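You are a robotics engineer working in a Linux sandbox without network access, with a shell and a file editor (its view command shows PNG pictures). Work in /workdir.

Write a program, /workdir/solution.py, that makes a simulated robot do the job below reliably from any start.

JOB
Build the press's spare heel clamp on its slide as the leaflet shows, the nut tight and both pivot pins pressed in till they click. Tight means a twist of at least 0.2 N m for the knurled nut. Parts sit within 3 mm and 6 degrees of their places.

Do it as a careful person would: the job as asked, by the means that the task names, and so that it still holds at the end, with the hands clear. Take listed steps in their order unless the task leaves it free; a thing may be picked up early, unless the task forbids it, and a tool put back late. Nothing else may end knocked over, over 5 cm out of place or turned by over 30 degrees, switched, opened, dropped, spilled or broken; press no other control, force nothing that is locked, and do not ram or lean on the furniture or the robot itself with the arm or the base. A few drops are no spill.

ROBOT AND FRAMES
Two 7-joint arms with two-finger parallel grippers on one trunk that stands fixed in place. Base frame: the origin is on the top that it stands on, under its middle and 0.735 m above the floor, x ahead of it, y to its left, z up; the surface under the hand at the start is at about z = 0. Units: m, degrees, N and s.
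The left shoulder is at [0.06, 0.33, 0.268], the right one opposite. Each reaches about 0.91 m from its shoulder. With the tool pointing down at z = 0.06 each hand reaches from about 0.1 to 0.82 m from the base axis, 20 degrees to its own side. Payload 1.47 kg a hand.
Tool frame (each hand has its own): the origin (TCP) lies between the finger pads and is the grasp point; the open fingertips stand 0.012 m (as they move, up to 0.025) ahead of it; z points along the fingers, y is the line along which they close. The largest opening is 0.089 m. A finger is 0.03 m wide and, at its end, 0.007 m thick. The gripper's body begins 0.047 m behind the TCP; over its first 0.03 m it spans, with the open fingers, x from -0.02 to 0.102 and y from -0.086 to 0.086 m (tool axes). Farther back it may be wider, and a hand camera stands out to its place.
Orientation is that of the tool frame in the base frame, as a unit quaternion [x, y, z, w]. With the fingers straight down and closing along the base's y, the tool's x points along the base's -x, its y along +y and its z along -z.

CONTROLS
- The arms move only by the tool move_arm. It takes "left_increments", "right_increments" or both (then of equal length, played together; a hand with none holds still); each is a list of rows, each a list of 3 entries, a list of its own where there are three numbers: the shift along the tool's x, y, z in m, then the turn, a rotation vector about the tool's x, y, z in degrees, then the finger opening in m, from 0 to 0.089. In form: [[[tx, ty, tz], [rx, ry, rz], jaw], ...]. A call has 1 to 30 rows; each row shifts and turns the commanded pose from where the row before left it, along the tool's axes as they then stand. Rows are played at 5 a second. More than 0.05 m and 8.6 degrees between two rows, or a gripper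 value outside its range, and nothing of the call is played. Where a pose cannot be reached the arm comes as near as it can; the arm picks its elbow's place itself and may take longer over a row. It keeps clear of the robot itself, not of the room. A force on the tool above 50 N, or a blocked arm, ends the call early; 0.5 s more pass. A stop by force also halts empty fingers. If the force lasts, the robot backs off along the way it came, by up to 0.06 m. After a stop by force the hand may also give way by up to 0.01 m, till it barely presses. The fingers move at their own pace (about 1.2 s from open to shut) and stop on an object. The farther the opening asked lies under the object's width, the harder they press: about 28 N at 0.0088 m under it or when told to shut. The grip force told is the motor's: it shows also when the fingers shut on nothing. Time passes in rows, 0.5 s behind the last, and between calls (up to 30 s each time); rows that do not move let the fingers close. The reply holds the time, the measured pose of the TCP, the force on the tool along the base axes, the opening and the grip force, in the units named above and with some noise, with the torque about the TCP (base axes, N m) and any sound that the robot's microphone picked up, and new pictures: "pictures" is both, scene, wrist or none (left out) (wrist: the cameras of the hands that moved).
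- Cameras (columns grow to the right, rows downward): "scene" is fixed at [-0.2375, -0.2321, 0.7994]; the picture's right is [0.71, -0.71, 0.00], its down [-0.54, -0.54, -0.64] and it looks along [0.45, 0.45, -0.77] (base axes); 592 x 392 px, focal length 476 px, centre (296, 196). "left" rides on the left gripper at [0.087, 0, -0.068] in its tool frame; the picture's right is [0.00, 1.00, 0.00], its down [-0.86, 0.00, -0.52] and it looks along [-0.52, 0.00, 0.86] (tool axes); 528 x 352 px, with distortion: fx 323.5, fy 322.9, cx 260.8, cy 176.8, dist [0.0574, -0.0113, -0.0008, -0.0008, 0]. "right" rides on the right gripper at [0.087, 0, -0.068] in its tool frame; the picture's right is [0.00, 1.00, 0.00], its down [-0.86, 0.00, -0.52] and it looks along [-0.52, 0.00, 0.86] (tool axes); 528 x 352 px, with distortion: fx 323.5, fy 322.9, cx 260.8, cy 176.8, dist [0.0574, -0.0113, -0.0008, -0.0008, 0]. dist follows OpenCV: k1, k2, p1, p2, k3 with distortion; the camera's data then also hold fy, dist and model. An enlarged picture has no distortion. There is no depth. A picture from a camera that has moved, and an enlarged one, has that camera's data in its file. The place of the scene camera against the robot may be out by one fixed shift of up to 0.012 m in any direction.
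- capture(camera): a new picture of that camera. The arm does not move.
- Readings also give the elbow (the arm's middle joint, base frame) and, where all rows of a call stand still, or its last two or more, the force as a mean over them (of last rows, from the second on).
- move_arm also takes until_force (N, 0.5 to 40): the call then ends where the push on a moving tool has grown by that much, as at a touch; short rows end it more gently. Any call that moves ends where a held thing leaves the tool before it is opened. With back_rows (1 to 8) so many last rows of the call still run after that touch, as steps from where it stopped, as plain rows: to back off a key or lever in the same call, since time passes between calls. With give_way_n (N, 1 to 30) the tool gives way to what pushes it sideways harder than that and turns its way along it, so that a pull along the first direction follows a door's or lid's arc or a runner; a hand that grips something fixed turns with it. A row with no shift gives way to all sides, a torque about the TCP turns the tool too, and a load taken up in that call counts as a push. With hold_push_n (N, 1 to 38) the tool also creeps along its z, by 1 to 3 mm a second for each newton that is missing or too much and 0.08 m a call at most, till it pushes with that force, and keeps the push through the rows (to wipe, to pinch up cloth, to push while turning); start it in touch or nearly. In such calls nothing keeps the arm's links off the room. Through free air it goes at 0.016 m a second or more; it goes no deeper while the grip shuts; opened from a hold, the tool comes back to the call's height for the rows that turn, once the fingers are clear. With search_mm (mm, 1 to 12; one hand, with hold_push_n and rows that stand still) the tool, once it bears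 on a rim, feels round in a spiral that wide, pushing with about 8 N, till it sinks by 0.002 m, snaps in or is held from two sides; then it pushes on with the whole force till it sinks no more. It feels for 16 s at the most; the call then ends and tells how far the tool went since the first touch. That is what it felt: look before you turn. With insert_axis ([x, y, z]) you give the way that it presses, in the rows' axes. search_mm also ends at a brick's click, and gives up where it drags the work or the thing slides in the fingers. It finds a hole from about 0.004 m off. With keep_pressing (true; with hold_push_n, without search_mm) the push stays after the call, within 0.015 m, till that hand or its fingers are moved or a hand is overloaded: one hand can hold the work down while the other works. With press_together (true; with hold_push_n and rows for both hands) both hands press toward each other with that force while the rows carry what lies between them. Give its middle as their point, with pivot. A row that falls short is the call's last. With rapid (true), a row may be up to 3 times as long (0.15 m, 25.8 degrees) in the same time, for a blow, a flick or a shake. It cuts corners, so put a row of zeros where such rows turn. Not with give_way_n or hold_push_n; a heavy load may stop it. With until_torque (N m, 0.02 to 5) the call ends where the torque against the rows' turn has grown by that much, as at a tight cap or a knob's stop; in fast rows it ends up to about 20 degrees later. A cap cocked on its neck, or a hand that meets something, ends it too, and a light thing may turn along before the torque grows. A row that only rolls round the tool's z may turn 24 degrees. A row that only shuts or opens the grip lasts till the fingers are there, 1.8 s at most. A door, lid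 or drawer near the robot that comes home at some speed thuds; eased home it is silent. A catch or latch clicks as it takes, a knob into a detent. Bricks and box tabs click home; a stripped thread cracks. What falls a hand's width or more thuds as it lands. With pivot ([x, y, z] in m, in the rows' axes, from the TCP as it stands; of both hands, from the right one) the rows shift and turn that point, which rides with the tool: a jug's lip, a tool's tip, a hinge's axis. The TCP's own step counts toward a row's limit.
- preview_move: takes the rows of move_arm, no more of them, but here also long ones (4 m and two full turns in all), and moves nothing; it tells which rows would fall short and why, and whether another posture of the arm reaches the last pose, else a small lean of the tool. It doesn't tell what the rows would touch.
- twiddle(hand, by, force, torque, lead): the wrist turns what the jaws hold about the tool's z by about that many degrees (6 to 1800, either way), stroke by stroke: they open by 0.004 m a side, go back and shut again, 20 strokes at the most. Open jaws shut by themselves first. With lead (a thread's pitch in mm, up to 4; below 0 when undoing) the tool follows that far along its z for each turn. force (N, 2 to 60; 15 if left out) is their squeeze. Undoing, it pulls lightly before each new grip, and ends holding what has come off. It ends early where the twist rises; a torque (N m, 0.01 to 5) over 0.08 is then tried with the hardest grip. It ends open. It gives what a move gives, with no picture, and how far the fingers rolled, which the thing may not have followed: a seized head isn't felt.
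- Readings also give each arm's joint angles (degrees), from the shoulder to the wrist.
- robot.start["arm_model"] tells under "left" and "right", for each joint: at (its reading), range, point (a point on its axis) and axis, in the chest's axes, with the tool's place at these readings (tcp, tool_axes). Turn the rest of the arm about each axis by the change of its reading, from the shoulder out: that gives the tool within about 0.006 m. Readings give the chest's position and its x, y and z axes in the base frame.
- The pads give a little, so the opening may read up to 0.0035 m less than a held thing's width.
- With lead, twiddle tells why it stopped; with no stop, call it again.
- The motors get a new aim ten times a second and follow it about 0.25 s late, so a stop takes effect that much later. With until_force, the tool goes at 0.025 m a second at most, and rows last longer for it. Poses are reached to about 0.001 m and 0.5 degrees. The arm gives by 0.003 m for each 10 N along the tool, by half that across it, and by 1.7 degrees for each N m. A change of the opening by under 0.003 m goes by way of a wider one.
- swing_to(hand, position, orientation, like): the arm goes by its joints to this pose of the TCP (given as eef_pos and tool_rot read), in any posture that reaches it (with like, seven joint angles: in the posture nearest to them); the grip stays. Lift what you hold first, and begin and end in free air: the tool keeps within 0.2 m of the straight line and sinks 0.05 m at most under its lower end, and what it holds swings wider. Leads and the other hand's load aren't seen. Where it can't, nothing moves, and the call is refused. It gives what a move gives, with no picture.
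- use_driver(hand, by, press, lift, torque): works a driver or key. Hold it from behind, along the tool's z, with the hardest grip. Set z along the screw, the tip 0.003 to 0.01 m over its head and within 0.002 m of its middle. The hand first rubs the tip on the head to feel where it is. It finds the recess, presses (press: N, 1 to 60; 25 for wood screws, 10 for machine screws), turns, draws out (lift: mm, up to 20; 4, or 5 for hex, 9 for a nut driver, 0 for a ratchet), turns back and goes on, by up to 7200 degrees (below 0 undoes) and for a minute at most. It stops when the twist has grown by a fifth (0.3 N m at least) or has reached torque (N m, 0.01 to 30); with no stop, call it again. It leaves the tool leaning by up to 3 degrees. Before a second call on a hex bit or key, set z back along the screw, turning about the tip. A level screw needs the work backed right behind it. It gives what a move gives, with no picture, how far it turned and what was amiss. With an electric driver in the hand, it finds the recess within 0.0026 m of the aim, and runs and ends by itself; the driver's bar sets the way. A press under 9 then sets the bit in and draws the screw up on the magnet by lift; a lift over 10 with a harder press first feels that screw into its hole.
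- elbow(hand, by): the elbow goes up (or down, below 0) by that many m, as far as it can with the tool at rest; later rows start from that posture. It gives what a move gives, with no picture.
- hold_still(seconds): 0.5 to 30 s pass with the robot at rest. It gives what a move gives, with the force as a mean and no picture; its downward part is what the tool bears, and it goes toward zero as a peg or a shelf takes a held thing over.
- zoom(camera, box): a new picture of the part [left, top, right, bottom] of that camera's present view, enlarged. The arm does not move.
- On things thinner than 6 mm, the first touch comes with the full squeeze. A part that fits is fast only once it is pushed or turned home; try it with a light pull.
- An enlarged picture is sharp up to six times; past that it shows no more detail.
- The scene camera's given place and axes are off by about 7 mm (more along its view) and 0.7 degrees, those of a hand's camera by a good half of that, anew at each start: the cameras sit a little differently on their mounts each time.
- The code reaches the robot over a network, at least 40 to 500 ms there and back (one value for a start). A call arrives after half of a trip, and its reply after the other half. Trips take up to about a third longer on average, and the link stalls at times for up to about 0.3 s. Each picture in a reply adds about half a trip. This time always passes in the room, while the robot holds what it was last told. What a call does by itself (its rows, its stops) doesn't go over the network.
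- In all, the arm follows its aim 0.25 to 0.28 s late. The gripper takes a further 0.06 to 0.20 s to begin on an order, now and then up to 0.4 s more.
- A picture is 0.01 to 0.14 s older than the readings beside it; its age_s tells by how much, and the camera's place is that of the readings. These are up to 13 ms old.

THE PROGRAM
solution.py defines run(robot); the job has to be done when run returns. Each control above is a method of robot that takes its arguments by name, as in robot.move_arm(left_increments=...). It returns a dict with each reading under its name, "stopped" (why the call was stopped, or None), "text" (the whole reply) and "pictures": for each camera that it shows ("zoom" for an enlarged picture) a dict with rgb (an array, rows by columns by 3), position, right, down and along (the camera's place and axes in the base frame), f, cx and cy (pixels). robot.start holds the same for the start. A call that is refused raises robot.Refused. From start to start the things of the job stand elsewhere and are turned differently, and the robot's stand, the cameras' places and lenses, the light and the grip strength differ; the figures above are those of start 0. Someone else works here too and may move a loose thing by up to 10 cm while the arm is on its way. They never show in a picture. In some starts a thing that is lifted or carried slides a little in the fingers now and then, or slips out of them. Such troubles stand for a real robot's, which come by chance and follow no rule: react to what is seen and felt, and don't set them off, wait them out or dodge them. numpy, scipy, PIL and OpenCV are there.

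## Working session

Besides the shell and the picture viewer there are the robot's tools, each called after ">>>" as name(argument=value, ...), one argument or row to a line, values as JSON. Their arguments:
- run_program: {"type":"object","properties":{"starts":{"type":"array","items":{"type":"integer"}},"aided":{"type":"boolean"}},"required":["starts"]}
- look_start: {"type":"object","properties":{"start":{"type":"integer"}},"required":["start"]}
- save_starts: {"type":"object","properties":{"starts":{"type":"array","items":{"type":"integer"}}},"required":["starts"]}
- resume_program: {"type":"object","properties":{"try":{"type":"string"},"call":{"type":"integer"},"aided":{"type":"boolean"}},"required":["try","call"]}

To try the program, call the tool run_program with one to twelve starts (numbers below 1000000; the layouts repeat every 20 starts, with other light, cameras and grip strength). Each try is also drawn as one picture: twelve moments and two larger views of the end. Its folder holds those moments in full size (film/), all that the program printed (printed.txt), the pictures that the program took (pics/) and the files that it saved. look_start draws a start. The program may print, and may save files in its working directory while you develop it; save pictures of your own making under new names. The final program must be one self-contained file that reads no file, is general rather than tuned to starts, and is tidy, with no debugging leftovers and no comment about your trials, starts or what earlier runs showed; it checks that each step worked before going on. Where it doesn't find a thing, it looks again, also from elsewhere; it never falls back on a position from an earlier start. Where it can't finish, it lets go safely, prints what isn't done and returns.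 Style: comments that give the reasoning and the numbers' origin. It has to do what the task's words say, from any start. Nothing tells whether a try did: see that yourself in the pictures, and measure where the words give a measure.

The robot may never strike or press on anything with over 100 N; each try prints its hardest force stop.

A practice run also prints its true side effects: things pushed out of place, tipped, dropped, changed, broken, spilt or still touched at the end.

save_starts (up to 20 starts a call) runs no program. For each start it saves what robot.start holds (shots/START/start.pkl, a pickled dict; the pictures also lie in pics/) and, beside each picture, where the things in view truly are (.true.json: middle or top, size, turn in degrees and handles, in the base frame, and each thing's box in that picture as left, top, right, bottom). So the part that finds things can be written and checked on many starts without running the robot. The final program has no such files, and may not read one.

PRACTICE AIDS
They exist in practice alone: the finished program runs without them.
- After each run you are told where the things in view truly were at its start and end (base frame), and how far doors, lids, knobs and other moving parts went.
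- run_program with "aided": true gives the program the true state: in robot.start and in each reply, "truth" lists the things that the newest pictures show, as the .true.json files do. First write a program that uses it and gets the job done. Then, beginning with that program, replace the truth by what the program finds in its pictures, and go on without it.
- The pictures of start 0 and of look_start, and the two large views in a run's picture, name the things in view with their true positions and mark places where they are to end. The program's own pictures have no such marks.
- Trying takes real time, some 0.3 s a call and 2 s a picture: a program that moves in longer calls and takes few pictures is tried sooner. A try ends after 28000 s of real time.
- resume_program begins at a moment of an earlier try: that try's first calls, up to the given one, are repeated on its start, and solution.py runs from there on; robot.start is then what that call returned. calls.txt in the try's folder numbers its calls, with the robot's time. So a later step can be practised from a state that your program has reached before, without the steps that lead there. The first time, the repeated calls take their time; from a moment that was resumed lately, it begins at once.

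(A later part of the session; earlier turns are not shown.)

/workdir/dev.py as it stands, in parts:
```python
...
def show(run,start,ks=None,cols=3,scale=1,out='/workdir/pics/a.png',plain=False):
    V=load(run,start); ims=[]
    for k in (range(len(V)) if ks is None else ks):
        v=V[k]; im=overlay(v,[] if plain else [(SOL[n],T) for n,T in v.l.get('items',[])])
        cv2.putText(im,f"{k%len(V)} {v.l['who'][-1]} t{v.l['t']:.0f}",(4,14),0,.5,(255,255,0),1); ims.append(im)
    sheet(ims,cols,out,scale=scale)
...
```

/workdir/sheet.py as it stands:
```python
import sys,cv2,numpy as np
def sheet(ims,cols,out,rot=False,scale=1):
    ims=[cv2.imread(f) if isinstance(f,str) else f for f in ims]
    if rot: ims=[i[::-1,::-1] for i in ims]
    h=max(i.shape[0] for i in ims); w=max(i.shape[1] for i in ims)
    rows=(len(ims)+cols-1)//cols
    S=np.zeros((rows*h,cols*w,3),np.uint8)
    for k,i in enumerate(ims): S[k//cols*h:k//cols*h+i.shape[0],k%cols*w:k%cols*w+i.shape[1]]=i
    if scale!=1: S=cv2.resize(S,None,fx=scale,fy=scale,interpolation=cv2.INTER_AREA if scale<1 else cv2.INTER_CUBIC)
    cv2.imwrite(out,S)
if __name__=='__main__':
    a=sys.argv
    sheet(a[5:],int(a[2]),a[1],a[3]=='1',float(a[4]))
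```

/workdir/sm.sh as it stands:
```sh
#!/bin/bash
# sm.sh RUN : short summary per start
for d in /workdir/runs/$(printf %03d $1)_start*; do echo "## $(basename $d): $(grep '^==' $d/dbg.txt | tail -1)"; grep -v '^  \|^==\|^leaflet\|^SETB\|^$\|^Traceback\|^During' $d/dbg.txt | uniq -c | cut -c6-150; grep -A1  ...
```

>>> run_program(
  starts=[72,75,76,77,78,79,87,92,95,96,98,99],
)

```text
start 72: the program ran to its end; ended at 674 s after 294 calls; force stops 0; side effects: none; picture: runs/037_start72/film.png
truly, at the start (base frame, m): height ring middle [0.26, -0.015, 0.006], turned 165.0 degrees; last pin middle [0.108, -0.001, 0.038], turned -159.0 degrees; heel band middle [0.337, 0.481, 0.018], turned -95.0 degrees; clamp arm middle [0.253, 0.316, 0.014], turned -102.0 degrees; clamp arm middle [0.233, 0.391, 0.014], turned -92.0 degrees; tie bar middle [0.334, -0.072, 0.005], turned -78.0 degrees; knurled nut middle [0.236, -0.083, 0.009], turned 159.0 degrees; pivot pin middle [0.09, 0.048, 0.024], turned -159.0 degrees; pivot pin middle [0.127, -0.049, 0.024], turned -159.0 degrees; heel clamp leaflet middle [0.521, 0.193, 0.133], turned -98.0 degrees; cedar heel block middle [0.292, -0.206, 0.025], turned 4.0 degrees; pin block middle [0.108, -0.001, 0.014], turned -69.0 degrees
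truly, at the end (base frame, m): height ring middle [0.221, 0.135, 0.024], turned 163.0 degrees; last pin middle [0.22, 0.135, 0.04], turned -179.0 degrees; heel band middle [0.244, 0.135, 0.036], turned -90.0 degrees; clamp arm middle [0.258, 0.197, 0.032], turned -91.0 degrees; clamp arm middle [0.259, 0.072, 0.032], turned -90.0 degrees; tie bar middle [0.328, 0.134, 0.035], turned -90.0 degrees; knurled nut middle [0.291, 0.135, 0.037], turned -156.0 degrees; pivot pin middle [0.24, 0.067, 0.026], turned 94.0 degrees; pivot pin middle [0.24, 0.203, 0.026], turned 173.0 degrees; heel clamp leaflet middle [0.521, 0.193, 0.133], turned -98.0 degrees; shoe tree leaflet middle [0.519, -0.42, 0.133], turned -90.0 degrees; cedar toe block middle [0.298, -0.499, 0.026], turned -168.0 degrees; cedar side wing middle [0.194, -0.522, 0.024], turned -43.0 degrees; brass tube middle [0.214, -0.34, 0.018], turned 180.0 degrees; tube rest middle [0.195, -0.34, 0.009], turned -90.0 degrees; brass tube middle [0.174, -0.34, 0.018], turned 180.0 degrees

start 75: the program ran to its end; ended at 765 s after 343 calls; force stops 0; side effects: none; picture: runs/037_start75/film.png
truly, at the start (base frame, m): height ring middle [0.421, -0.337, 0.006], turned -157.0 degrees; last pin middle [0.389, -0.443, 0.038], turned -118.0 degrees; heel band middle [0.161, 0.037, 0.018], turned -43.0 degrees; clamp arm middle [0.245, -0.054, 0.014], turned -54.0 degrees; clamp arm middle [0.082, -0.163, 0.014], turned -31.0 degrees; tie bar middle [0.485, -0.302, 0.005], turned -39.0 degrees; knurled nut middle [0.522, -0.268, 0.009], turned -137.0 degrees; pivot pin middle [0.344, -0.419, 0.024], turned -118.0 degrees; pivot pin middle [0.435, -0.468, 0.024], turned -118.0 degrees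; heel clamp leaflet middle [0.517, 0.022, 0.133], turned -31.0 degrees; pin block middle [0.389, -0.443, 0.014], turned -28.0 degrees; cedar heel block middle [0.564, -0.434, 0.025], turned 49.0 degrees; brass tube middle [0.576, -0.612, 0.018], turned -135.0 degrees; brass tube middle [0.604, -0.584, 0.018], turned -135.0 degrees; tube rest middle [0.591, -0.597, 0.009], turned -45.0 degrees
truly, at the end (base frame, m): height ring middle [0.273, -0.244, 0.024], turned -160.0 degrees; last pin middle [0.272, -0.244, 0.04], turned -111.0 degrees; heel band middle [0.289, -0.228, 0.036], turned -45.0 degrees; clamp arm middle [0.256, -0.172, 0.032], turned -45.0 degrees; clamp arm middle [0.344, -0.261, 0.032], turned -45.0 degrees; tie bar middle [0.349, -0.167, 0.035], turned -45.0 degrees; knurled nut middle [0.322, -0.194, 0.037], turned -158.0 degrees; pivot pin middle [0.238, -0.182, 0.026], turned -150.0 degrees; pivot pin middle [0.335, -0.278, 0.026], turned -110.0 degrees; heel clamp leaflet middle [0.517, 0.022, 0.133], turned -31.0 degrees

start 76: the program ran to its end; ended at 699 s after 317 calls; force stops 0; side effects: none; picture: runs/037_start76/film.png
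truly, at the start (base frame, m): height ring middle [0.272, -0.038, 0.006], turned 155.0 degrees; last pin middle [0.174, -0.082, 0.038], turned 171.0 degrees; heel band middle [0.179, 0.491, 0.018], turned -94.0 degrees; clamp arm middle [0.264, 0.29, 0.014], turned -96.0 degrees; clamp arm middle [0.226, 0.39, 0.014], turned -100.0 degrees; tie bar middle [0.389, -0.064, 0.005], turned -105.0 degrees; knurled nut middle [0.244, -0.117, 0.009], turned 151.0 degrees; pivot pin middle [0.182, -0.031, 0.024], turned 171.0 degrees; pivot pin middle [0.167, -0.133, 0.024], turned 171.0 degrees; heel clamp leaflet middle [0.57, 0.099, 0.133], turned -98.0 degrees; pin block middle [0.174, -0.082, 0.014], turned -99.0 degrees; cedar heel block middle [0.292, -0.206, 0.025], turned 4.0 degrees
truly, at the end (base frame, m): height ring middle [0.22, 0.135, 0.024], turned 164.0 degrees; last pin middle [0.22, 0.135, 0.04], turned 178.0 degrees; heel band middle [0.243, 0.136, 0.036], turned -90.0 degrees; clamp arm middle [0.259, 0.198, 0.032], turned -89.0 degrees; clamp arm middle [0.259, 0.073, 0.032], turned -89.0 degrees; tie bar middle [0.329, 0.136, 0.035], turned -90.0 degrees; knurled nut middle [0.291, 0.135, 0.037], turned -166.0 degrees; pivot pin middle [0.24, 0.203, 0.026], turned 174.0 degrees; pivot pin middle [0.24, 0.067, 0.026], turned -170.0 degrees; shoe tree leaflet middle [0.519, -0.42, 0.133], turned -90.0 degrees; heel clamp leaflet middle [0.57, 0.099, 0.133], turned -98.0 degrees; cedar toe block middle [0.299, -0.499, 0.026], turned -168.0 degrees; cedar side wing middle [0.194, -0.521, 0.024], turned -43.0 degrees; brass tube middle [0.214, -0.34, 0.018], turned 180.0 degrees; tube rest middle [0.195, -0.34, 0.009], turned -90.0 degrees; brass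 tube middle [0.174, -0.34, 0.018], turned 180.0 degrees

start 77: the program ran to its end; ended at 1071 s after 476 calls; force stops 0; side effects: none; picture: runs/037_start77/film.png
truly, at the start (base frame, m): height ring middle [0.267, -0.515, 0.006], turned 179.0 degrees; last pin middle [0.156, -0.596, 0.038], turned 151.0 degrees; heel band middle [0.15, -0.015, 0.018], turned -87.0 degrees; clamp arm middle [0.157, -0.216, 0.014], turned -96.0 degrees; clamp arm middle [0.142, -0.13, 0.014], turned -101.0 degrees; tie bar middle [0.319, -0.561, 0.005], turned -92.0 degrees; knurled nut middle [0.259, -0.582, 0.009], turned -160.0 degrees; pivot pin middle [0.181, -0.551, 0.024], turned 151.0 degrees; pivot pin middle [0.13, -0.642, 0.024], turned 151.0 degrees; brass tube middle [0.174, -0.84, 0.018], turned 180.0 degrees; pin block middle [0.156, -0.596, 0.014], turned -119.0 degrees; brass tube middle [0.214, -0.84, 0.018], turned 180.0 degrees; tube rest middle [0.195, -0.84, 0.009], turned -90.0 degrees; cedar heel block middle [0.292, -0.706, 0.025], turned 4.0 degrees; cedar side wing middle [0.194, -1.021, 0.024], turned -43.0 degrees
truly, at the end (base frame, m): height ring middle [0.221, -0.365, 0.024], turned -172.0 degrees; last pin middle [0.22, -0.365, 0.04], turned -147.0 degrees; heel band middle [0.243, -0.365, 0.036], turned -90.0 degrees; clamp arm middle [0.258, -0.302, 0.032], turned -90.0 degrees; clamp arm middle [0.258, -0.427, 0.032], turned -89.0 degrees; tie bar middle [0.327, -0.364, 0.035], turned -90.0 degrees; knurled nut middle [0.291, -0.365, 0.037], turned -131.0 degrees; pivot pin middle [0.24, -0.297, 0.026], turned -97.0 degrees; pivot pin middle [0.24, -0.433, 0.026], turned 162.0 degrees; brass tube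 middle [0.174, -0.84, 0.018], turned 180.0 degrees; pin block middle [0.157, -0.595, 0.014], turned -119.0 degrees; tube rest middle [0.195, -0.84, 0.009], turned -90.0 degrees; brass tube middle [0.214, -0.84, 0.018], turned 180.0 degrees; cedar heel block middle [0.292, -0.706, 0.025], turned 4.0 degrees

start 78: the program ran to its end; ended at 593 s after 285 calls; force stops 0; side effects: none; picture: runs/037_start78/film.png
truly, at the start (base frame, m): height ring middle [0.225, -0.027, 0.006], turned -180.0 degrees; last pin middle [0.113, 0.049, 0.038], turned -154.0 degrees; heel band middle [0.325, 0.487, 0.018], turned -102.0 degrees; clamp arm middle [0.296, 0.313, 0.014], turned -88.0 degrees; clamp arm middle [0.214, 0.386, 0.014], turned -92.0 degrees; tie bar middle [0.317, -0.073, 0.005], turned -95.0 degrees; knurled nut middle [0.141, -0.072, 0.009], turned 161.0 degrees; pivot pin middle [0.09, 0.096, 0.024], turned -154.0 degrees; pivot pin middle [0.136, 0.002, 0.024], turned -154.0 degrees; heel clamp leaflet middle [0.536, 0.213, 0.133], turned -85.0 degrees; cedar heel block middle [0.292, -0.206, 0.025], turned 4.0 degrees; pin block middle [0.113, 0.049, 0.014], turned -64.0 degrees
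truly, at the end (base frame, m): height ring middle [0.22, 0.135, 0.024], turned -173.0 degrees; last pin middle [0.22, 0.134, 0.04], turned 158.0 degrees; heel band middle [0.243, 0.134, 0.036], turned -90.0 degrees; clamp arm middle [0.259, 0.197, 0.032], turned -90.0 degrees; clamp arm middle [0.142, 0.369, 0.014], turned -93.0 degrees; tie bar middle [0.317, -0.073, 0.005], turned -95.0 degrees; knurled nut middle [0.291, 0.135, 0.037], turned -162.0 degrees; pivot pin middle [0.09, 0.096, 0.024], turned -154.0 degrees; pivot pin middle [0.136, 0.003, 0.024], turned -154.0 degrees; heel clamp leaflet middle [0.536, 0.213, 0.133], turned -85.0 degrees; shoe tree leaflet middle [0.519, -0.42, 0.133], turned -90.0 degrees; cedar toe block middle [0.298, -0.499, 0.026], turned -168.0 degrees; cedar side wing middle [0.194, -0.522, 0.024], turned -43.0 degrees; brass tube middle [0.214, -0.34, 0.018], turned 180.0 degrees; tube rest middle [0.195, -0.34, 0.009], turned -90.0 degrees; brass tube middle [0.174, -0.34, 0.018], turned 180.0 degrees

start 79: the program ran to its end; ended at 715 s after 375 calls; force stops 0; side effects: none; picture: runs/037_start79/film.png
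truly, at the start (base frame, m): height ring middle [0.405, -0.271, 0.006], turned -135.0 degrees; last pin middle [0.406, -0.378, 0.038], turned -130.0 degrees; heel band middle [0.066, 0.161, 0.018], turned -58.0 degrees; clamp arm middle [0.141, -0.103, 0.014], turned -37.0 degrees; clamp arm middle [0.17, 0.035, 0.014], turned -40.0 degrees; tie bar middle [0.496, -0.252, 0.005], turned -48.0 degrees; knurled nut middle [0.458, -0.338, 0.009], turned -156.0 degrees; pivot pin middle [0.366, -0.344, 0.024], turned -130.0 degrees; pivot pin middle [0.445, -0.412, 0.024], turned -130.0 degrees; heel clamp leaflet middle [0.57, -0.01, 0.133], turned -60.0 degrees; pin block middle [0.406, -0.378, 0.014], turned -40.0 degrees; cedar heel block middle [0.564, -0.363, 0.025], turned 49.0 degrees; brass tube middle [0.576, -0.541, 0.018], turned -135.0 degrees; brass tube middle [0.604, -0.513, 0.018], turned -135.0 degrees; tube rest middle [0.591, -0.527, 0.009], turned -45.0 degrees
truly, at the end (base frame, m): height ring middle [0.272, -0.174, 0.024], turned -137.0 degrees; last pin middle [0.272, -0.173, 0.04], turned -116.0 degrees; heel band middle [0.288, -0.157, 0.036], turned -45.0 degrees; clamp arm middle [0.256, -0.102, 0.032], turned -45.0 degrees; clamp arm middle [0.344, -0.19, 0.032], turned -45.0 degrees; tie bar middle [0.349, -0.096, 0.035], turned -45.0 degrees; knurled nut middle [0.322, -0.123, 0.037], turned -138.0 degrees; pivot pin middle [0.238, -0.111, 0.026], turned -25.0 degrees; pivot pin middle [0.335, -0.207, 0.026], turned -108.0 degrees; heel clamp leaflet middle [0.57, -0.01, 0.133], turned -60.0 degrees

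start 87: the program ran to its end; ended at 674 s after 342 calls; force stops 0; side effects: none; picture: runs/037_start87/film.png
truly, at the start (base frame, m): height ring middle [0.495, 0.437, 0.006], turned -67.0 degrees; last pin middle [0.59, 0.325, 0.038], turned -79.0 degrees; heel band middle [0.19, -0.029, 0.018], turned 56.0 degrees; clamp arm middle [0.263, 0.174, 0.014], turned 53.0 degrees; clamp arm middle [0.178, 0.131, 0.014], turned 34.0 degrees; tie bar middle [0.371, 0.494, 0.005], turned 21.0 degrees; knurled nut middle [0.422, 0.43, 0.009], turned -33.0 degrees; pivot pin middle [0.539, 0.315, 0.024], turned -79.0 degrees; pivot pin middle [0.641, 0.335, 0.024], turned -79.0 degrees; heel clamp leaflet middle [0.215, 0.59, 0.133], turned 47.0 degrees; pin block middle [0.59, 0.325, 0.014], turned 11.0 degrees; cedar heel block middle [0.575, 0.564, 0.025], turned 139.0 degrees
truly, at the end (base frame, m): height ring middle [0.386, 0.273, 0.024], turned -75.0 degrees; last pin middle [0.385, 0.272, 0.04], turned -75.0 degrees; heel band middle [0.369, 0.288, 0.036], turned 45.0 degrees; clamp arm middle [0.313, 0.256, 0.032], turned 46.0 degrees; clamp arm middle [0.402, 0.343, 0.032], turned 45.0 degrees; tie bar middle [0.309, 0.348, 0.035], turned 44.0 degrees; knurled nut middle [0.335, 0.323, 0.037], turned -121.0 degrees; pivot pin middle [0.419, 0.335, 0.026], turned -41.0 degrees; pivot pin middle [0.323, 0.238, 0.026], turned -55.0 degrees; heel clamp leaflet middle [0.215, 0.59, 0.133], turned 47.0 degrees; shoe care box middle [0.282, -0.517, 0.015], turned 135.0 degrees; blue polish tin middle [0.579, -0.616, 0.015], turned 132.0 degrees; shoe tree leaflet middle [0.566, 0.876, 0.133], turned 45.0 degrees; black polish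 tin middle [0.512, -0.697, 0.015], turned 122.0 degrees

start 92: the program ran to its end; ended at 735 s after 300 calls; force stops 0; side effects: none; picture: runs/037_start92/film.png
truly, at the start (base frame, m): height ring middle [0.26, -0.015, 0.006], turned 165.0 degrees; last pin middle [0.108, -0.001, 0.038], turned -159.0 degrees; heel band middle [0.337, 0.481, 0.018], turned -95.0 degrees; clamp arm middle [0.253, 0.316, 0.014], turned -102.0 degrees; clamp arm middle [0.233, 0.391, 0.014], turned -92.0 degrees; tie bar middle [0.334, -0.072, 0.005], turned -78.0 degrees; knurled nut middle [0.236, -0.083, 0.009], turned 159.0 degrees; pivot pin middle [0.09, 0.048, 0.024], turned -159.0 degrees; pivot pin middle [0.127, -0.049, 0.024], turned -159.0 degrees; heel clamp leaflet middle [0.521, 0.193, 0.133], turned -98.0 degrees; cedar heel block middle [0.292, -0.206, 0.025], turned 4.0 degrees; pin block middle [0.108, -0.001, 0.014], turned -69.0 degrees
truly, at the end (base frame, m): height ring middle [0.22, 0.135, 0.024], turned 161.0 degrees; last pin middle [0.22, 0.135, 0.04], turned -163.0 degrees; heel band middle [0.244, 0.135, 0.036], turned -89.0 degrees; clamp arm middle [0.259, 0.198, 0.032], turned -90.0 degrees; clamp arm middle [0.259, 0.072, 0.032], turned -90.0 degrees; tie bar middle [0.329, 0.135, 0.035], turned -90.0 degrees; knurled nut middle [0.291, 0.135, 0.037], turned -165.0 degrees; pivot pin middle [0.24, 0.067, 0.026], turned -125.0 degrees; pivot pin middle [0.24, 0.203, 0.026], turned 169.0 degrees; heel clamp leaflet middle [0.521, 0.193, 0.133], turned -98.0 degrees; shoe tree leaflet middle [0.519, -0.42, 0.133], turned -90.0 degrees; cedar toe block middle [0.298, -0.499, 0.026], turned -168.0 degrees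; cedar side wing middle [0.194, -0.522, 0.024], turned -43.0 degrees; brass tube middle [0.214, -0.34, 0.018], turned 180.0 degrees; tube rest middle [0.195, -0.34, 0.009], turned -90.0 degrees; brass tube middle [0.174, -0.34, 0.018], turned 180.0 degrees

start 95: the program ran to its end; ended at 640 s after 320 calls; force stops 0; side effects: none; picture: runs/037_start95/film.png
truly, at the start (base frame, m): height ring middle [0.421, -0.337, 0.006], turned -157.0 degrees; last pin middle [0.389, -0.443, 0.038], turned -118.0 degrees; heel band middle [0.161, 0.037, 0.018], turned -43.0 degrees; clamp arm middle [0.245, -0.054, 0.014], turned -54.0 degrees; clamp arm middle [0.082, -0.163, 0.014], turned -31.0 degrees; tie bar middle [0.485, -0.302, 0.005], turned -39.0 degrees; knurled nut middle [0.522, -0.268, 0.009], turned -137.0 degrees; pivot pin middle [0.344, -0.419, 0.024], turned -118.0 degrees; pivot pin middle [0.435, -0.468, 0.024], turned -118.0 degrees; heel clamp leaflet middle [0.517, 0.022, 0.133], turned -31.0 degrees; pin block middle [0.389, -0.443, 0.014], turned -28.0 degrees; cedar heel block middle [0.564, -0.434, 0.025], turned 49.0 degrees; brass tube middle [0.576, -0.612, 0.018], turned -135.0 degrees; brass tube middle [0.604, -0.584, 0.018], turned -135.0 degrees; tube rest middle [0.591, -0.597, 0.009], turned -45.0 degrees
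truly, at the end (base frame, m): height ring middle [0.273, -0.245, 0.024], turned -158.0 degrees; last pin middle [0.272, -0.244, 0.04], turned -117.0 degrees; heel band middle [0.289, -0.228, 0.036], turned -45.0 degrees; clamp arm middle [0.256, -0.172, 0.032], turned -45.0 degrees; clamp arm middle [0.344, -0.261, 0.032], turned -45.0 degrees; tie bar middle [0.348, -0.167, 0.035], turned -45.0 degrees; knurled nut middle [0.322, -0.194, 0.037], turned -152.0 degrees; pivot pin middle [0.238, -0.182, 0.026], turned -133.0 degrees; pivot pin middle [0.335, -0.278, 0.026], turned -112.0 degrees; heel clamp leaflet middle [0.517, 0.022, 0.133], turned -31.0 degrees

start 96: the program ran to its end; ended at 823 s after 408 calls; force stops 0; side effects: none; picture: runs/037_start96/film.png
truly, at the start (base frame, m): height ring middle [0.272, -0.038, 0.006], turned 155.0 degrees; last pin middle [0.174, -0.082, 0.038], turned 171.0 degrees; heel band middle [0.179, 0.491, 0.018], turned -94.0 degrees; clamp arm middle [0.264, 0.29, 0.014], turned -96.0 degrees; clamp arm middle [0.226, 0.39, 0.014], turned -100.0 degrees; tie bar middle [0.389, -0.064, 0.005], turned -105.0 degrees; knurled nut middle [0.244, -0.117, 0.009], turned 151.0 degrees; pivot pin middle [0.182, -0.031, 0.024], turned 171.0 degrees; pivot pin middle [0.166, -0.133, 0.024], turned 171.0 degrees; heel clamp leaflet middle [0.571, 0.099, 0.133], turned -98.0 degrees; cedar heel block middle [0.292, -0.206, 0.025], turned 4.0 degrees; pin block middle [0.174, -0.082, 0.014], turned -99.0 degrees
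truly, at the end (base frame, m): height ring middle [0.219, 0.135, 0.024], turned 154.0 degrees; last pin middle [0.22, 0.135, 0.04], turned 174.0 degrees; heel band middle [0.242, 0.135, 0.036], turned -90.0 degrees; clamp arm middle [0.259, 0.197, 0.032], turned -90.0 degrees; clamp arm middle [0.258, 0.072, 0.032], turned -90.0 degrees; tie bar middle [0.328, 0.134, 0.035], turned -91.0 degrees; knurled nut middle [0.291, 0.135, 0.037], turned -168.0 degrees; pivot pin middle [0.24, 0.203, 0.026], turned 178.0 degrees; pivot pin middle [0.24, 0.067, 0.026], turned -169.0 degrees; shoe tree leaflet middle [0.519, -0.42, 0.133], turned -90.0 degrees; heel clamp leaflet middle [0.571, 0.099, 0.133], turned -98.0 degrees; cedar toe block middle [0.298, -0.499, 0.026], turned -168.0 degrees; cedar side wing middle [0.194, -0.522, 0.024], turned -43.0 degrees; brass tube middle [0.214, -0.34, 0.018], turned 180.0 degrees; tube rest middle [0.195, -0.34, 0.009], turned -90.0 degrees; brass tube middle [0.174, -0.34, 0.018], turned 180.0 degrees

start 98: the program ran to its end; ended at 644 s after 298 calls; force stops 0; side effects: none; picture: runs/037_start98/film.png
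truly, at the start (base frame, m): height ring middle [0.225, -0.027, 0.006], turned -180.0 degrees; last pin middle [0.113, 0.049, 0.038], turned -154.0 degrees; heel band middle [0.325, 0.487, 0.018], turned -102.0 degrees; clamp arm middle [0.296, 0.313, 0.014], turned -88.0 degrees; clamp arm middle [0.214, 0.386, 0.014], turned -92.0 degrees; tie bar middle [0.317, -0.073, 0.005], turned -95.0 degrees; knurled nut middle [0.141, -0.072, 0.009], turned 161.0 degrees; pivot pin middle [0.09, 0.096, 0.024], turned -154.0 degrees; pivot pin middle [0.136, 0.002, 0.024], turned -154.0 degrees; heel clamp leaflet middle [0.536, 0.213, 0.133], turned -85.0 degrees; cedar heel block middle [0.292, -0.206, 0.025], turned 4.0 degrees; pin block middle [0.113, 0.049, 0.014], turned -64.0 degrees
truly, at the end (base frame, m): height ring middle [0.22, 0.135, 0.024], turned -176.0 degrees; last pin middle [0.22, 0.135, 0.04], turned -124.0 degrees; heel band middle [0.242, 0.135, 0.036], turned -90.0 degrees; clamp arm middle [0.259, 0.198, 0.032], turned -90.0 degrees; clamp arm middle [0.259, 0.072, 0.032], turned -90.0 degrees; tie bar middle [0.329, 0.135, 0.035], turned -90.0 degrees; knurled nut middle [0.291, 0.135, 0.037], turned -157.0 degrees; pivot pin middle [0.24, 0.203, 0.026], turned -170.0 degrees; pivot pin middle [0.24, 0.067, 0.026], turned 179.0 degrees; heel clamp leaflet middle [0.536, 0.213, 0.133], turned -85.0 degrees; shoe tree leaflet middle [0.519, -0.42, 0.133], turned -90.0 degrees; cedar toe block middle [0.299, -0.499, 0.026], turned -168.0 degrees; cedar side wing middle [0.194, -0.521, 0.024], turned -43.0 degrees; brass tube middle [0.214, -0.34, 0.018], turned 180.0 degrees; tube rest middle [0.195, -0.34, 0.009], turned -90.0 degrees;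 brass tube middle [0.174, -0.34, 0.018], turned 180.0 degrees

start 99: the program ran to its end; ended at 760 s after 369 calls; force stops 0; side effects: none; picture: runs/037_start99/film.png
truly, at the start (base frame, m): height ring middle [0.405, -0.271, 0.006], turned -135.0 degrees; last pin middle [0.406, -0.378, 0.038], turned -130.0 degrees; heel band middle [0.066, 0.161, 0.018], turned -58.0 degrees; clamp arm middle [0.141, -0.103, 0.014], turned -37.0 degrees; clamp arm middle [0.17, 0.035, 0.014], turned -40.0 degrees; tie bar middle [0.496, -0.252, 0.005], turned -48.0 degrees; knurled nut middle [0.458, -0.338, 0.009], turned -156.0 degrees; pivot pin middle [0.366, -0.344, 0.024], turned -130.0 degrees; pivot pin middle [0.445, -0.412, 0.024], turned -130.0 degrees; heel clamp leaflet middle [0.57, -0.01, 0.133], turned -60.0 degrees; pin block middle [0.406, -0.378, 0.014], turned -40.0 degrees; cedar heel block middle [0.564, -0.363, 0.025], turned 49.0 degrees; brass tube middle [0.576, -0.541, 0.018], turned -135.0 degrees; brass tube middle [0.604, -0.513, 0.018], turned -135.0 degrees; tube rest middle [0.591, -0.527, 0.009], turned -45.0 degrees
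truly, at the end (base frame, m): height ring middle [0.273, -0.173, 0.024], turned -128.0 degrees; last pin middle [0.272, -0.173, 0.04], turned -123.0 degrees; heel band middle [0.288, -0.157, 0.036], turned -45.0 degrees; clamp arm middle [0.255, -0.102, 0.032], turned -45.0 degrees; clamp arm middle [0.344, -0.19, 0.032], turned -45.0 degrees; tie bar middle [0.35, -0.097, 0.035], turned -45.0 degrees; knurled nut middle [0.322, -0.123, 0.037], turned -152.0 degrees; pivot pin middle [0.238, -0.111, 0.026], turned -50.0 degrees; pivot pin middle [0.335, -0.207, 0.026], turned -122.0 degrees; heel clamp leaflet middle [0.57, -0.01, 0.133], turned -60.0 degrees
```

```bash
cd /workdir && ./sm.sh 37; sed -n '/== green arm /,$p' runs/037_start78/dbg.txt | cut -c1-220
```

```text
## 037_start72: == end 657.7
 1 The heel clamp is built.
## 037_start75: == end 745.9
 1 The heel clamp is built.
## 037_start76: == end 685.2
 1 The heel clamp is built.
## 037_start77: == end 1052.7
 1 red arm: the fingers did not shut on it
 2 red arm: it lay awkwardly and had to be moved first
 1 The heel clamp is built.
## 037_start78: == green arm 445.8
 5 green arm: neither hand can get hold of it
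 1 Stopped: the green arm could not be fitted.
 1 Not done: green arm, red arm's pivot pin, green arm's pivot pin, tie bar.
## 037_start79: == end 702.6
 1 The heel clamp is built.
## 037_start87: == end 661.9
 1 heel band: the fingers did not shut on it
 1 The heel clamp is built.
## 037_start92: == end 718.9
 1 The heel clamp is built.
## 037_start95: == end 628.3
 1 The heel clamp is built.
## 037_start96: == end 812.5
 1 green arm: the fingers did not shut on it
 1 green arm: the left hand did not get to its goal 
 1 green arm: it lay awkwardly and had to be moved first
 1 The heel clamp is built.
## 037_start98: == end 631.4
 1 The heel clamp is built.
## 037_start99: == end 744.8
 1 heel band: the fingers did not shut on it
 1 The heel clamp is built.
== green arm 445.8
  STATE 5
  choose left 2.54 2.54 True [array([ 16., 186.,  29., -14.,   2.,  10.]), array([-51., 337.,  47.,  55.,  -8.,   6.])]
  sight 28 green arm 0.93 (122.7,364.7,0.0,-2.9)
  STATE 6
  stopover (246.4,450.9,0.0,32.0) False
  STATE 7
  stopover (246.5,390.9,0.0,32.0) False
  STATE 8
  stopover (240.8,459.9,0.0,0.0) False
  STATE 9
  stopover (240.2,462.5,0.0,-8.0) False
  STATE 10
  stopover (300.9,339.9,0.0,0.0) False
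  STATE 11
  stopover (256.0,446.3,0.0,64.0) False
  STATE 12
  stopover (300.3,342.6,0.0,-8.0) False
  STATE 13
  stopover (300.8,399.9,0.0,0.0) False
  STATE 14
  stopover (246.4,450.9,0.0,32.0) False
  STATE 15
  stopover (246.5,390.9,0.0,32.0) False
  STATE 16
  stopover (240.8,459.9,0.0,0.0) False
  STATE 17
  stopover (240.2,462.5,0.0,-8.0) False
  STATE 18
  stopover (300.9,339.9,0.0,0.0) False
  STATE 19
  stopover (256.0,446.3,0.0,64.0) False
  STATE 20
  stopover (300.3,342.6,0.0,-8.0) False
  STATE 21
  stopover (300.8,399.9,0.0,0.0) False
  STATE 22
green arm: neither hand can get hold of it
SETBACK 453.8 [205.2 379.1   0. ]
  cands 29 [(0.61, '(132.8,366.4,17.5,85.7,tilt171)'), (0.49, '(147.8,363.4,-0.0,-0.1)'), (0.45, '(168.2,363.1,17.5,-99.7,tilt171)')]
  examine 30 green arm 0.61 (132.8,366.4,17.5,85.7,tilt171) (141.1,365.6,28.6,-165.0,tilt178)
  STATE 23
  cands 32 []
  cands 33 [(0.64, '(126.9,365.1,-0.0,-3.0)'), (0.55, '(124.1,345.5,22.2,12.0,tilt90)'), (0.49, '(119.6,361.2,17.5,80.8,tilt171)')]
  examine 34 green arm 0.73 (126.9,365.1,-0.0,-3.0) (120.2,339.9,28.9,132.8,tilt174)
  STATE 24
  STATE 25
  stopover (246.5,390.9,0.0,32.0) False
  STATE 26
  stopover (246.4,450.9,0.0,32.0) False
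  STATE 27
  stopover (300.9,339.9,0.0,0.0) False
  STATE 28
  stopover (300.3,342.6,0.0,-8.0) False
  STATE 29
  stopover (240.8,459.9,0.0,0.0) False
  STATE 30
  stopover (300.3,282.6,0.0,-8.0) False
  STATE 31
  stopover (256.0,446.3,0.0,64.0) False
  STATE 32
  stopover (300.8,399.9,0.0,0.0) False
  STATE 33
  stopover (246.5,390.9,0.0,32.0) False
  STATE 34
  stopover (246.4,450.9,0.0,32.0) False
  STATE 35
  stopover (300.9,339.9,0.0,0.0) False
  STATE 36
  stopover (300.3,342.6,0.0,-8.0) False
  STATE 37
  stopover (240.8,459.9,0.0,0.0) False
  STATE 38
  stopover (300.3,282.6,0.0,-8.0) False
  STATE 39
  stopover (256.0,446.3,0.0,64.0) False
  STATE 40
  stopover (300.8,399.9,0.0,0.0) False
  STATE 41
green arm: neither hand can get hold of it
SETBACK 500.6 [120.2 339.9  28.9]
  cands 36 [(0.59, '(130.6,365.3,0.0,-3.0)'), (0.52, '(126.5,366.1,17.5,84.9,tilt171)'), (0.43, '(165.7,365.9,22.2,-173.7,tilt90)')]
  examine 37 green arm 0.89 (130.6,365.3,0.0,-3.0) (122.4,364.7,9.8,-3.0,tilt6)
  STATE 42
  STATE 43
  stopover (246.4,450.9,0.0,32.0) False
  STATE 44
  stopover (246.5,390.9,0.0,32.0) False
  STATE 45
  stopover (240.8,459.9,0.0,0.0) False
  STATE 46
  stopover (240.2,462.5,0.0,-8.0) False
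  STATE 47
  stopover (300.9,339.9,0.0,0.0) False
  STATE 48
  stopover (256.0,446.3,0.0,64.0) False
  STATE 49
  stopover (300.3,342.6,0.0,-8.0) False
  STATE 50
  stopover (300.8,399.9,0.0,0.0) False
  STATE 51
  stopover (246.4,450.9,0.0,32.0) False
  STATE 52
  stopover (246.5,390.9,0.0,32.0) False
  STATE 53
  stopover (240.8,459.9,0.0,0.0) False
  STATE 54
  stopover (240.2,462.5,0.0,-8.0) False
  STATE 55
  stopover (300.9,339.9,0.0,0.0) False
  STATE 56
  stopover (256.0,446.3,0.0,64.0) False
  STATE 57
  stopover (300.3,342.6,0.0,-8.0) False
  STATE 58
  stopover (300.8,399.9,0.0,0.0) False
  STATE 59
green arm: neither hand can get hold of it
SETBACK 533.1 [122.4 364.7   9.3]
  cands 39 [(0.57, '(126.4,367.0,17.5,86.5,tilt171)'), (0.5, '(138.6,364.2,-0.0,-1.1)'), (0.47, '(159.5,361.1,17.5,-102.7,tilt171)')]
  examine 40 green arm 0.68 (126.4,367.0,17.5,86.5,tilt171) (129.6,365.2,27.6,177.3,tilt169)
  STATE 60
  STATE 61
  stopover (246.4,450.9,0.0,32.0) False
  STATE 62
  stopover (246.5,390.9,0.0,32.0) False
  STATE 63
  stopover (240.8,459.9,0.0,0.0) False
  STATE 64
  stopover (300.9,339.9,0.0,0.0) False
  STATE 65
  stopover (240.2,462.5,0.0,-8.0) False
  STATE 66
  stopover (256.0,446.3,0.0,64.0) False
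  STATE 67
  stopover (300.3,342.6,0.0,-8.0) False
  STATE 68
  stopover (300.8,399.9,0.0,0.0) False
  STATE 69
  stopover (246.4,450.9,0.0,32.0) False
  STATE 70
  stopover (246.5,390.9,0.0,32.0) False
  STATE 71
  stopover (240.8,459.9,0.0,0.0) False
  STATE 72
  stopover (300.9,339.9,0.0,0.0) False
  STATE 73
  stopover (240.2,462.5,0.0,-8.0) False
  STATE 74
  stopover (256.0,446.3,0.0,64.0) False
  STATE 75
  stopover (300.3,342.6,0.0,-8.0) False
  STATE 76
  stopover (300.8,399.9,0.0,0.0) False
  STATE 77
green arm: neither hand can get hold of it
SETBACK 560.1 [129.6 365.2  27.6]
  cands 42 [(0.71, '(123.1,365.0,-0.0,-3.2)'), (0.49, '(162.3,363.0,17.5,-101.1,tilt171)'), (0.43, '(130.6,366.3,17.5,85.3,tilt171)')]
  examine 43 green arm 0.94 (123.1,365.0,-0.0,-3.2) (120.5,365.1,7.7,-3.0)
  STATE 78
  STATE 79
  stopover (246.4,450.9,0.0,32.0) False
  STATE 80
  stopover (246.5,390.9,0.0,32.0) False
  STATE 81
  stopover (240.8,459.9,0.0,0.0) False
  STATE 82
  stopover (240.2,462.5,0.0,-8.0) False
  STATE 83
  stopover (256.0,446.3,0.0,64.0) False
  STATE 84
  stopover (300.9,339.9,0.0,0.0) False
  STATE 85
  stopover (300.3,342.6,0.0,-8.0) False
  STATE 86
  stopover (300.8,399.9,0.0,0.0) False
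  STATE 87
  stopover (246.4,450.9,0.0,32.0) False
  STATE 88
  stopover (246.5,390.9,0.0,32.0) False
  STATE 89
  stopover (240.8,459.9,0.0,0.0) False
  STATE 90
  stopover (240.2,462.5,0.0,-8.0) False
  STATE 91
  stopover (256.0,446.3,0.0,64.0) False
  STATE 92
  stopover (300.9,339.9,0.0,0.0) False
  STATE 93
  stopover (300.3,342.6,0.0,-8.0) False
  STATE 94
  stopover (300.8,399.9,0.0,0.0) False
  STATE 95
green arm: neither hand can get hold of it
SETBACK 582.2 [120.5 365.1   7.7]
Stopped: the green arm could not be fitted.
Not done: green arm, red arm's pivot pin, green arm's pivot pin, tie bar.
```

```bash
cd /workdir && cat dev.py | head -60; cat why.py; python3 -c "
from dev import *
show(37,78,[28,29,42,43])"
```

```text
import pickle,json,time,glob,sys
from types import SimpleNamespace
for f in sorted(glob.glob('/workdir/src/[a-y]_*.py')): exec(compile(open(f).read(),f,'exec'))
from sheet import sheet
np.set_printoptions(suppress=True,linewidth=200,precision=2)
def xyy(T): return f'({T[0,3]:.1f},{T[1,3]:.1f},{T[2,3]:.1f},{yaw_of(T):.1f}'+(f',tilt{tilt_of(T):.0f})' if tilt_of(T)>2 else ')')
def overlay(view,items,im=None):
    im=view.rgb[...,::-1].copy() if im is None else im
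    for S,T in items:
        f=match_edges(S,T,view,.6)
        if f is None: continue
        for p,g in zip(f.pixels,(f.contrast>0)&(abs(f.offsets)<max(.8,.35*f.scale))): cv2.circle(im,tuple(((p-.5)*16).astype(int)),14,(0,255,0) if g else (255,0,255),-1,cv2.LINE_AA,4)
    return im
def truth(i):
    T={}
    for c in ('scene','left','right'):
        for t in json.load(open(f'/workdir/shots/{i%20}/pics/000_{c}.true.json'))['things']: T[(t['name'],tuple(t['centre']))]=t
    return list(T.values())
def load(run,start=''):
    L=pickle.load(open(glob.glob(f'/workdir/runs/{run:03d}_start{start if start!="" else "*"}/log.pkl')[0],'rb')); V=[]
    for l in L:
        l['pic']['rgb']=cv2.imdecode(l['pic']['rgb'],1); v=View(l['pic'],None if l['mount'] is None or np.allclose(l['mount'],np.eye(4)) else l['mount'],l['tool'],l['width']); v.l=l; v.k=len(V); V.append(v)
    return V
SOL={p.name:p.solid for p in clamp_parts()}; SOL['slide']=SLIDE; SOL['pin block']=PIN_BLOCK
def show(run,start,ks=None,cols=3,scale=1,out='/workdir/pics/a.png',plain=False):
    V=load(run,start); ims=[]
    for k in (range(len(V)) if ks is None else ks):
        v=V[k]; im=overlay(v,[] if plain else [(SOL[n],T) for n,T in v.l.get('items',[])])
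        cv2.putText(im,f"{k%len(V)} {v.l['who'][-1]} t{v.l['t']:.0f}",(4,14),0,.5,(255,255,0),1); ims.append(im)
    sheet(ims,cols,out,scale=scale)
def index(run,start): print(' '.join(f"{k}:{v.l['who'][-1]}@{v.l['t']:.0f}" for k,v in enumerate(load(run,start))))
def crop(v,S,T,at,h,k=None):
    p=v.project(np.array(at,float)); s=v.scale(np.array(at,float)); r=h*s; k=176/r
    M=np.array([[k,0,264-k*p[0]+.5*k-.5],[0,k,176-k*p[1]+.5*k-.5]]); im=cv2.warpAffine(v.rgb[...,::-1],M,(528,352),flags=cv2.INTER_CUBIC); im=np.clip(im*1.5,0,255).astype(np.uint8)
    pts,_=S.edges(carry(inv(T),v.eye))
    for q in v.project(carry(T,pts)): cv2.circle(im,tuple((((q-p)*k+(264,176)-.5)*16).astype(int)),12,(0,255,0),-1,cv2.LINE_AA,4)
    return im
def _mark(*a): pass
def _dump(*a,**k): pass
_NOW=[0]
def state(run,start,k=0):
    s=pickle.load(open(f'/workdir/runs/{run:03d}_start{start}/states.pkl','rb'))[k]
    w=Assembly(SimpleNamespace(start=pickle.load(open(f'/workdir/shots/{start%20}/start.pkl','rb'))))
    w.slide=s['slide']; S=dict(SOL,leaflet=LEAFLET,wall=WALLS,**{p.name:p.solid for p in w.parts})
    for n,T in s['things'].items():
        if n in S: w.bench.things[n]=(S[n],T)
    for h,d in zip(w.hands,s['hands']): h.__dict__.update(d)
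    return w,s
from dev import *
Hand.reaches=lambda s,g:True
Workplace.take_turn=Workplace.raise_elbow=lambda s,h:None
def why(run,s,k=None,n=3):
    S=pickle.load(open(f'runs/{run:03d}_start{s}/states.pkl','rb'))
    if k is None: k=next(i for i,x in enumerate(S) if len(x)==4)
    name=[x['step'] for x in S[:k+1] if 'step' in x][-1]
    w,d=state(run,s,k); part=next(p for p in w.parts if p.name==name); w.set_slide(w.slide)
    w.bench.things[name]=(part.solid,settled(part.solid,w.place_of(part)))
    print('##',s,k,name,xyy(w.place_of(part)),round(tilt_of(w.place_of(part))),'slide frame',xyy(inv(w.slide)@w.place_of(part)),[(h.side,h.parked,h.polar(h.aim).round()[:4],h.joints.round()) for h in w.hands])
    for h in w.hands:
        rows=[]
        for i,g in enumerate([*part.grasps,*part.spare_grasps]):
            a=w.tool_poses(h,part,w.place_of(part),g.tool,g.width+LET_GO); b=w.tool_poses(h,part,flat(z=g.short)@w.seat_of(part),g.tool,g.width+LET_GO) if g in part.grasps else []
            rows.append((i,a,b,g))
        print(h.side,'picks',[i for i,a,b,g in rows if a],'puts',[i for i,a,b,g in rows if b])
        ch=cheapest_first((x[0]+y[0]+g.cost,i,x[1],y[1]) for i,a,b,g in rows for x in a[:4] for y in b[:3])
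        for c,i,pick,put in ch[:n]:
            q,T,res=h.joints,h.aim,[]
            for above,below in ((pick@BACKED_OFF,pick),(w.hover(part,put),put)):
                way,q=w.route(h,q,T,above,False)
                if way is None: res.append('no route'); break
                res.append('ok' if w.follow(h,q,h.sweep(above,below),False,gripper=False) is not None else 'no descent'); T=above
            print('  ',round(c,1),i,h.polar(pick).round(),h.polar(put).round(),res)
    t0=time.time()
    try: w.plan(part)
    except Setback as e: print('  ',e)
    print('  time',round(time.time()-t0,1))
    return w,part
if __name__=='__main__':
    for s in sys.argv[2:]: why(int(sys.argv[1]),*map(int,s.split(':')),n=2)
```

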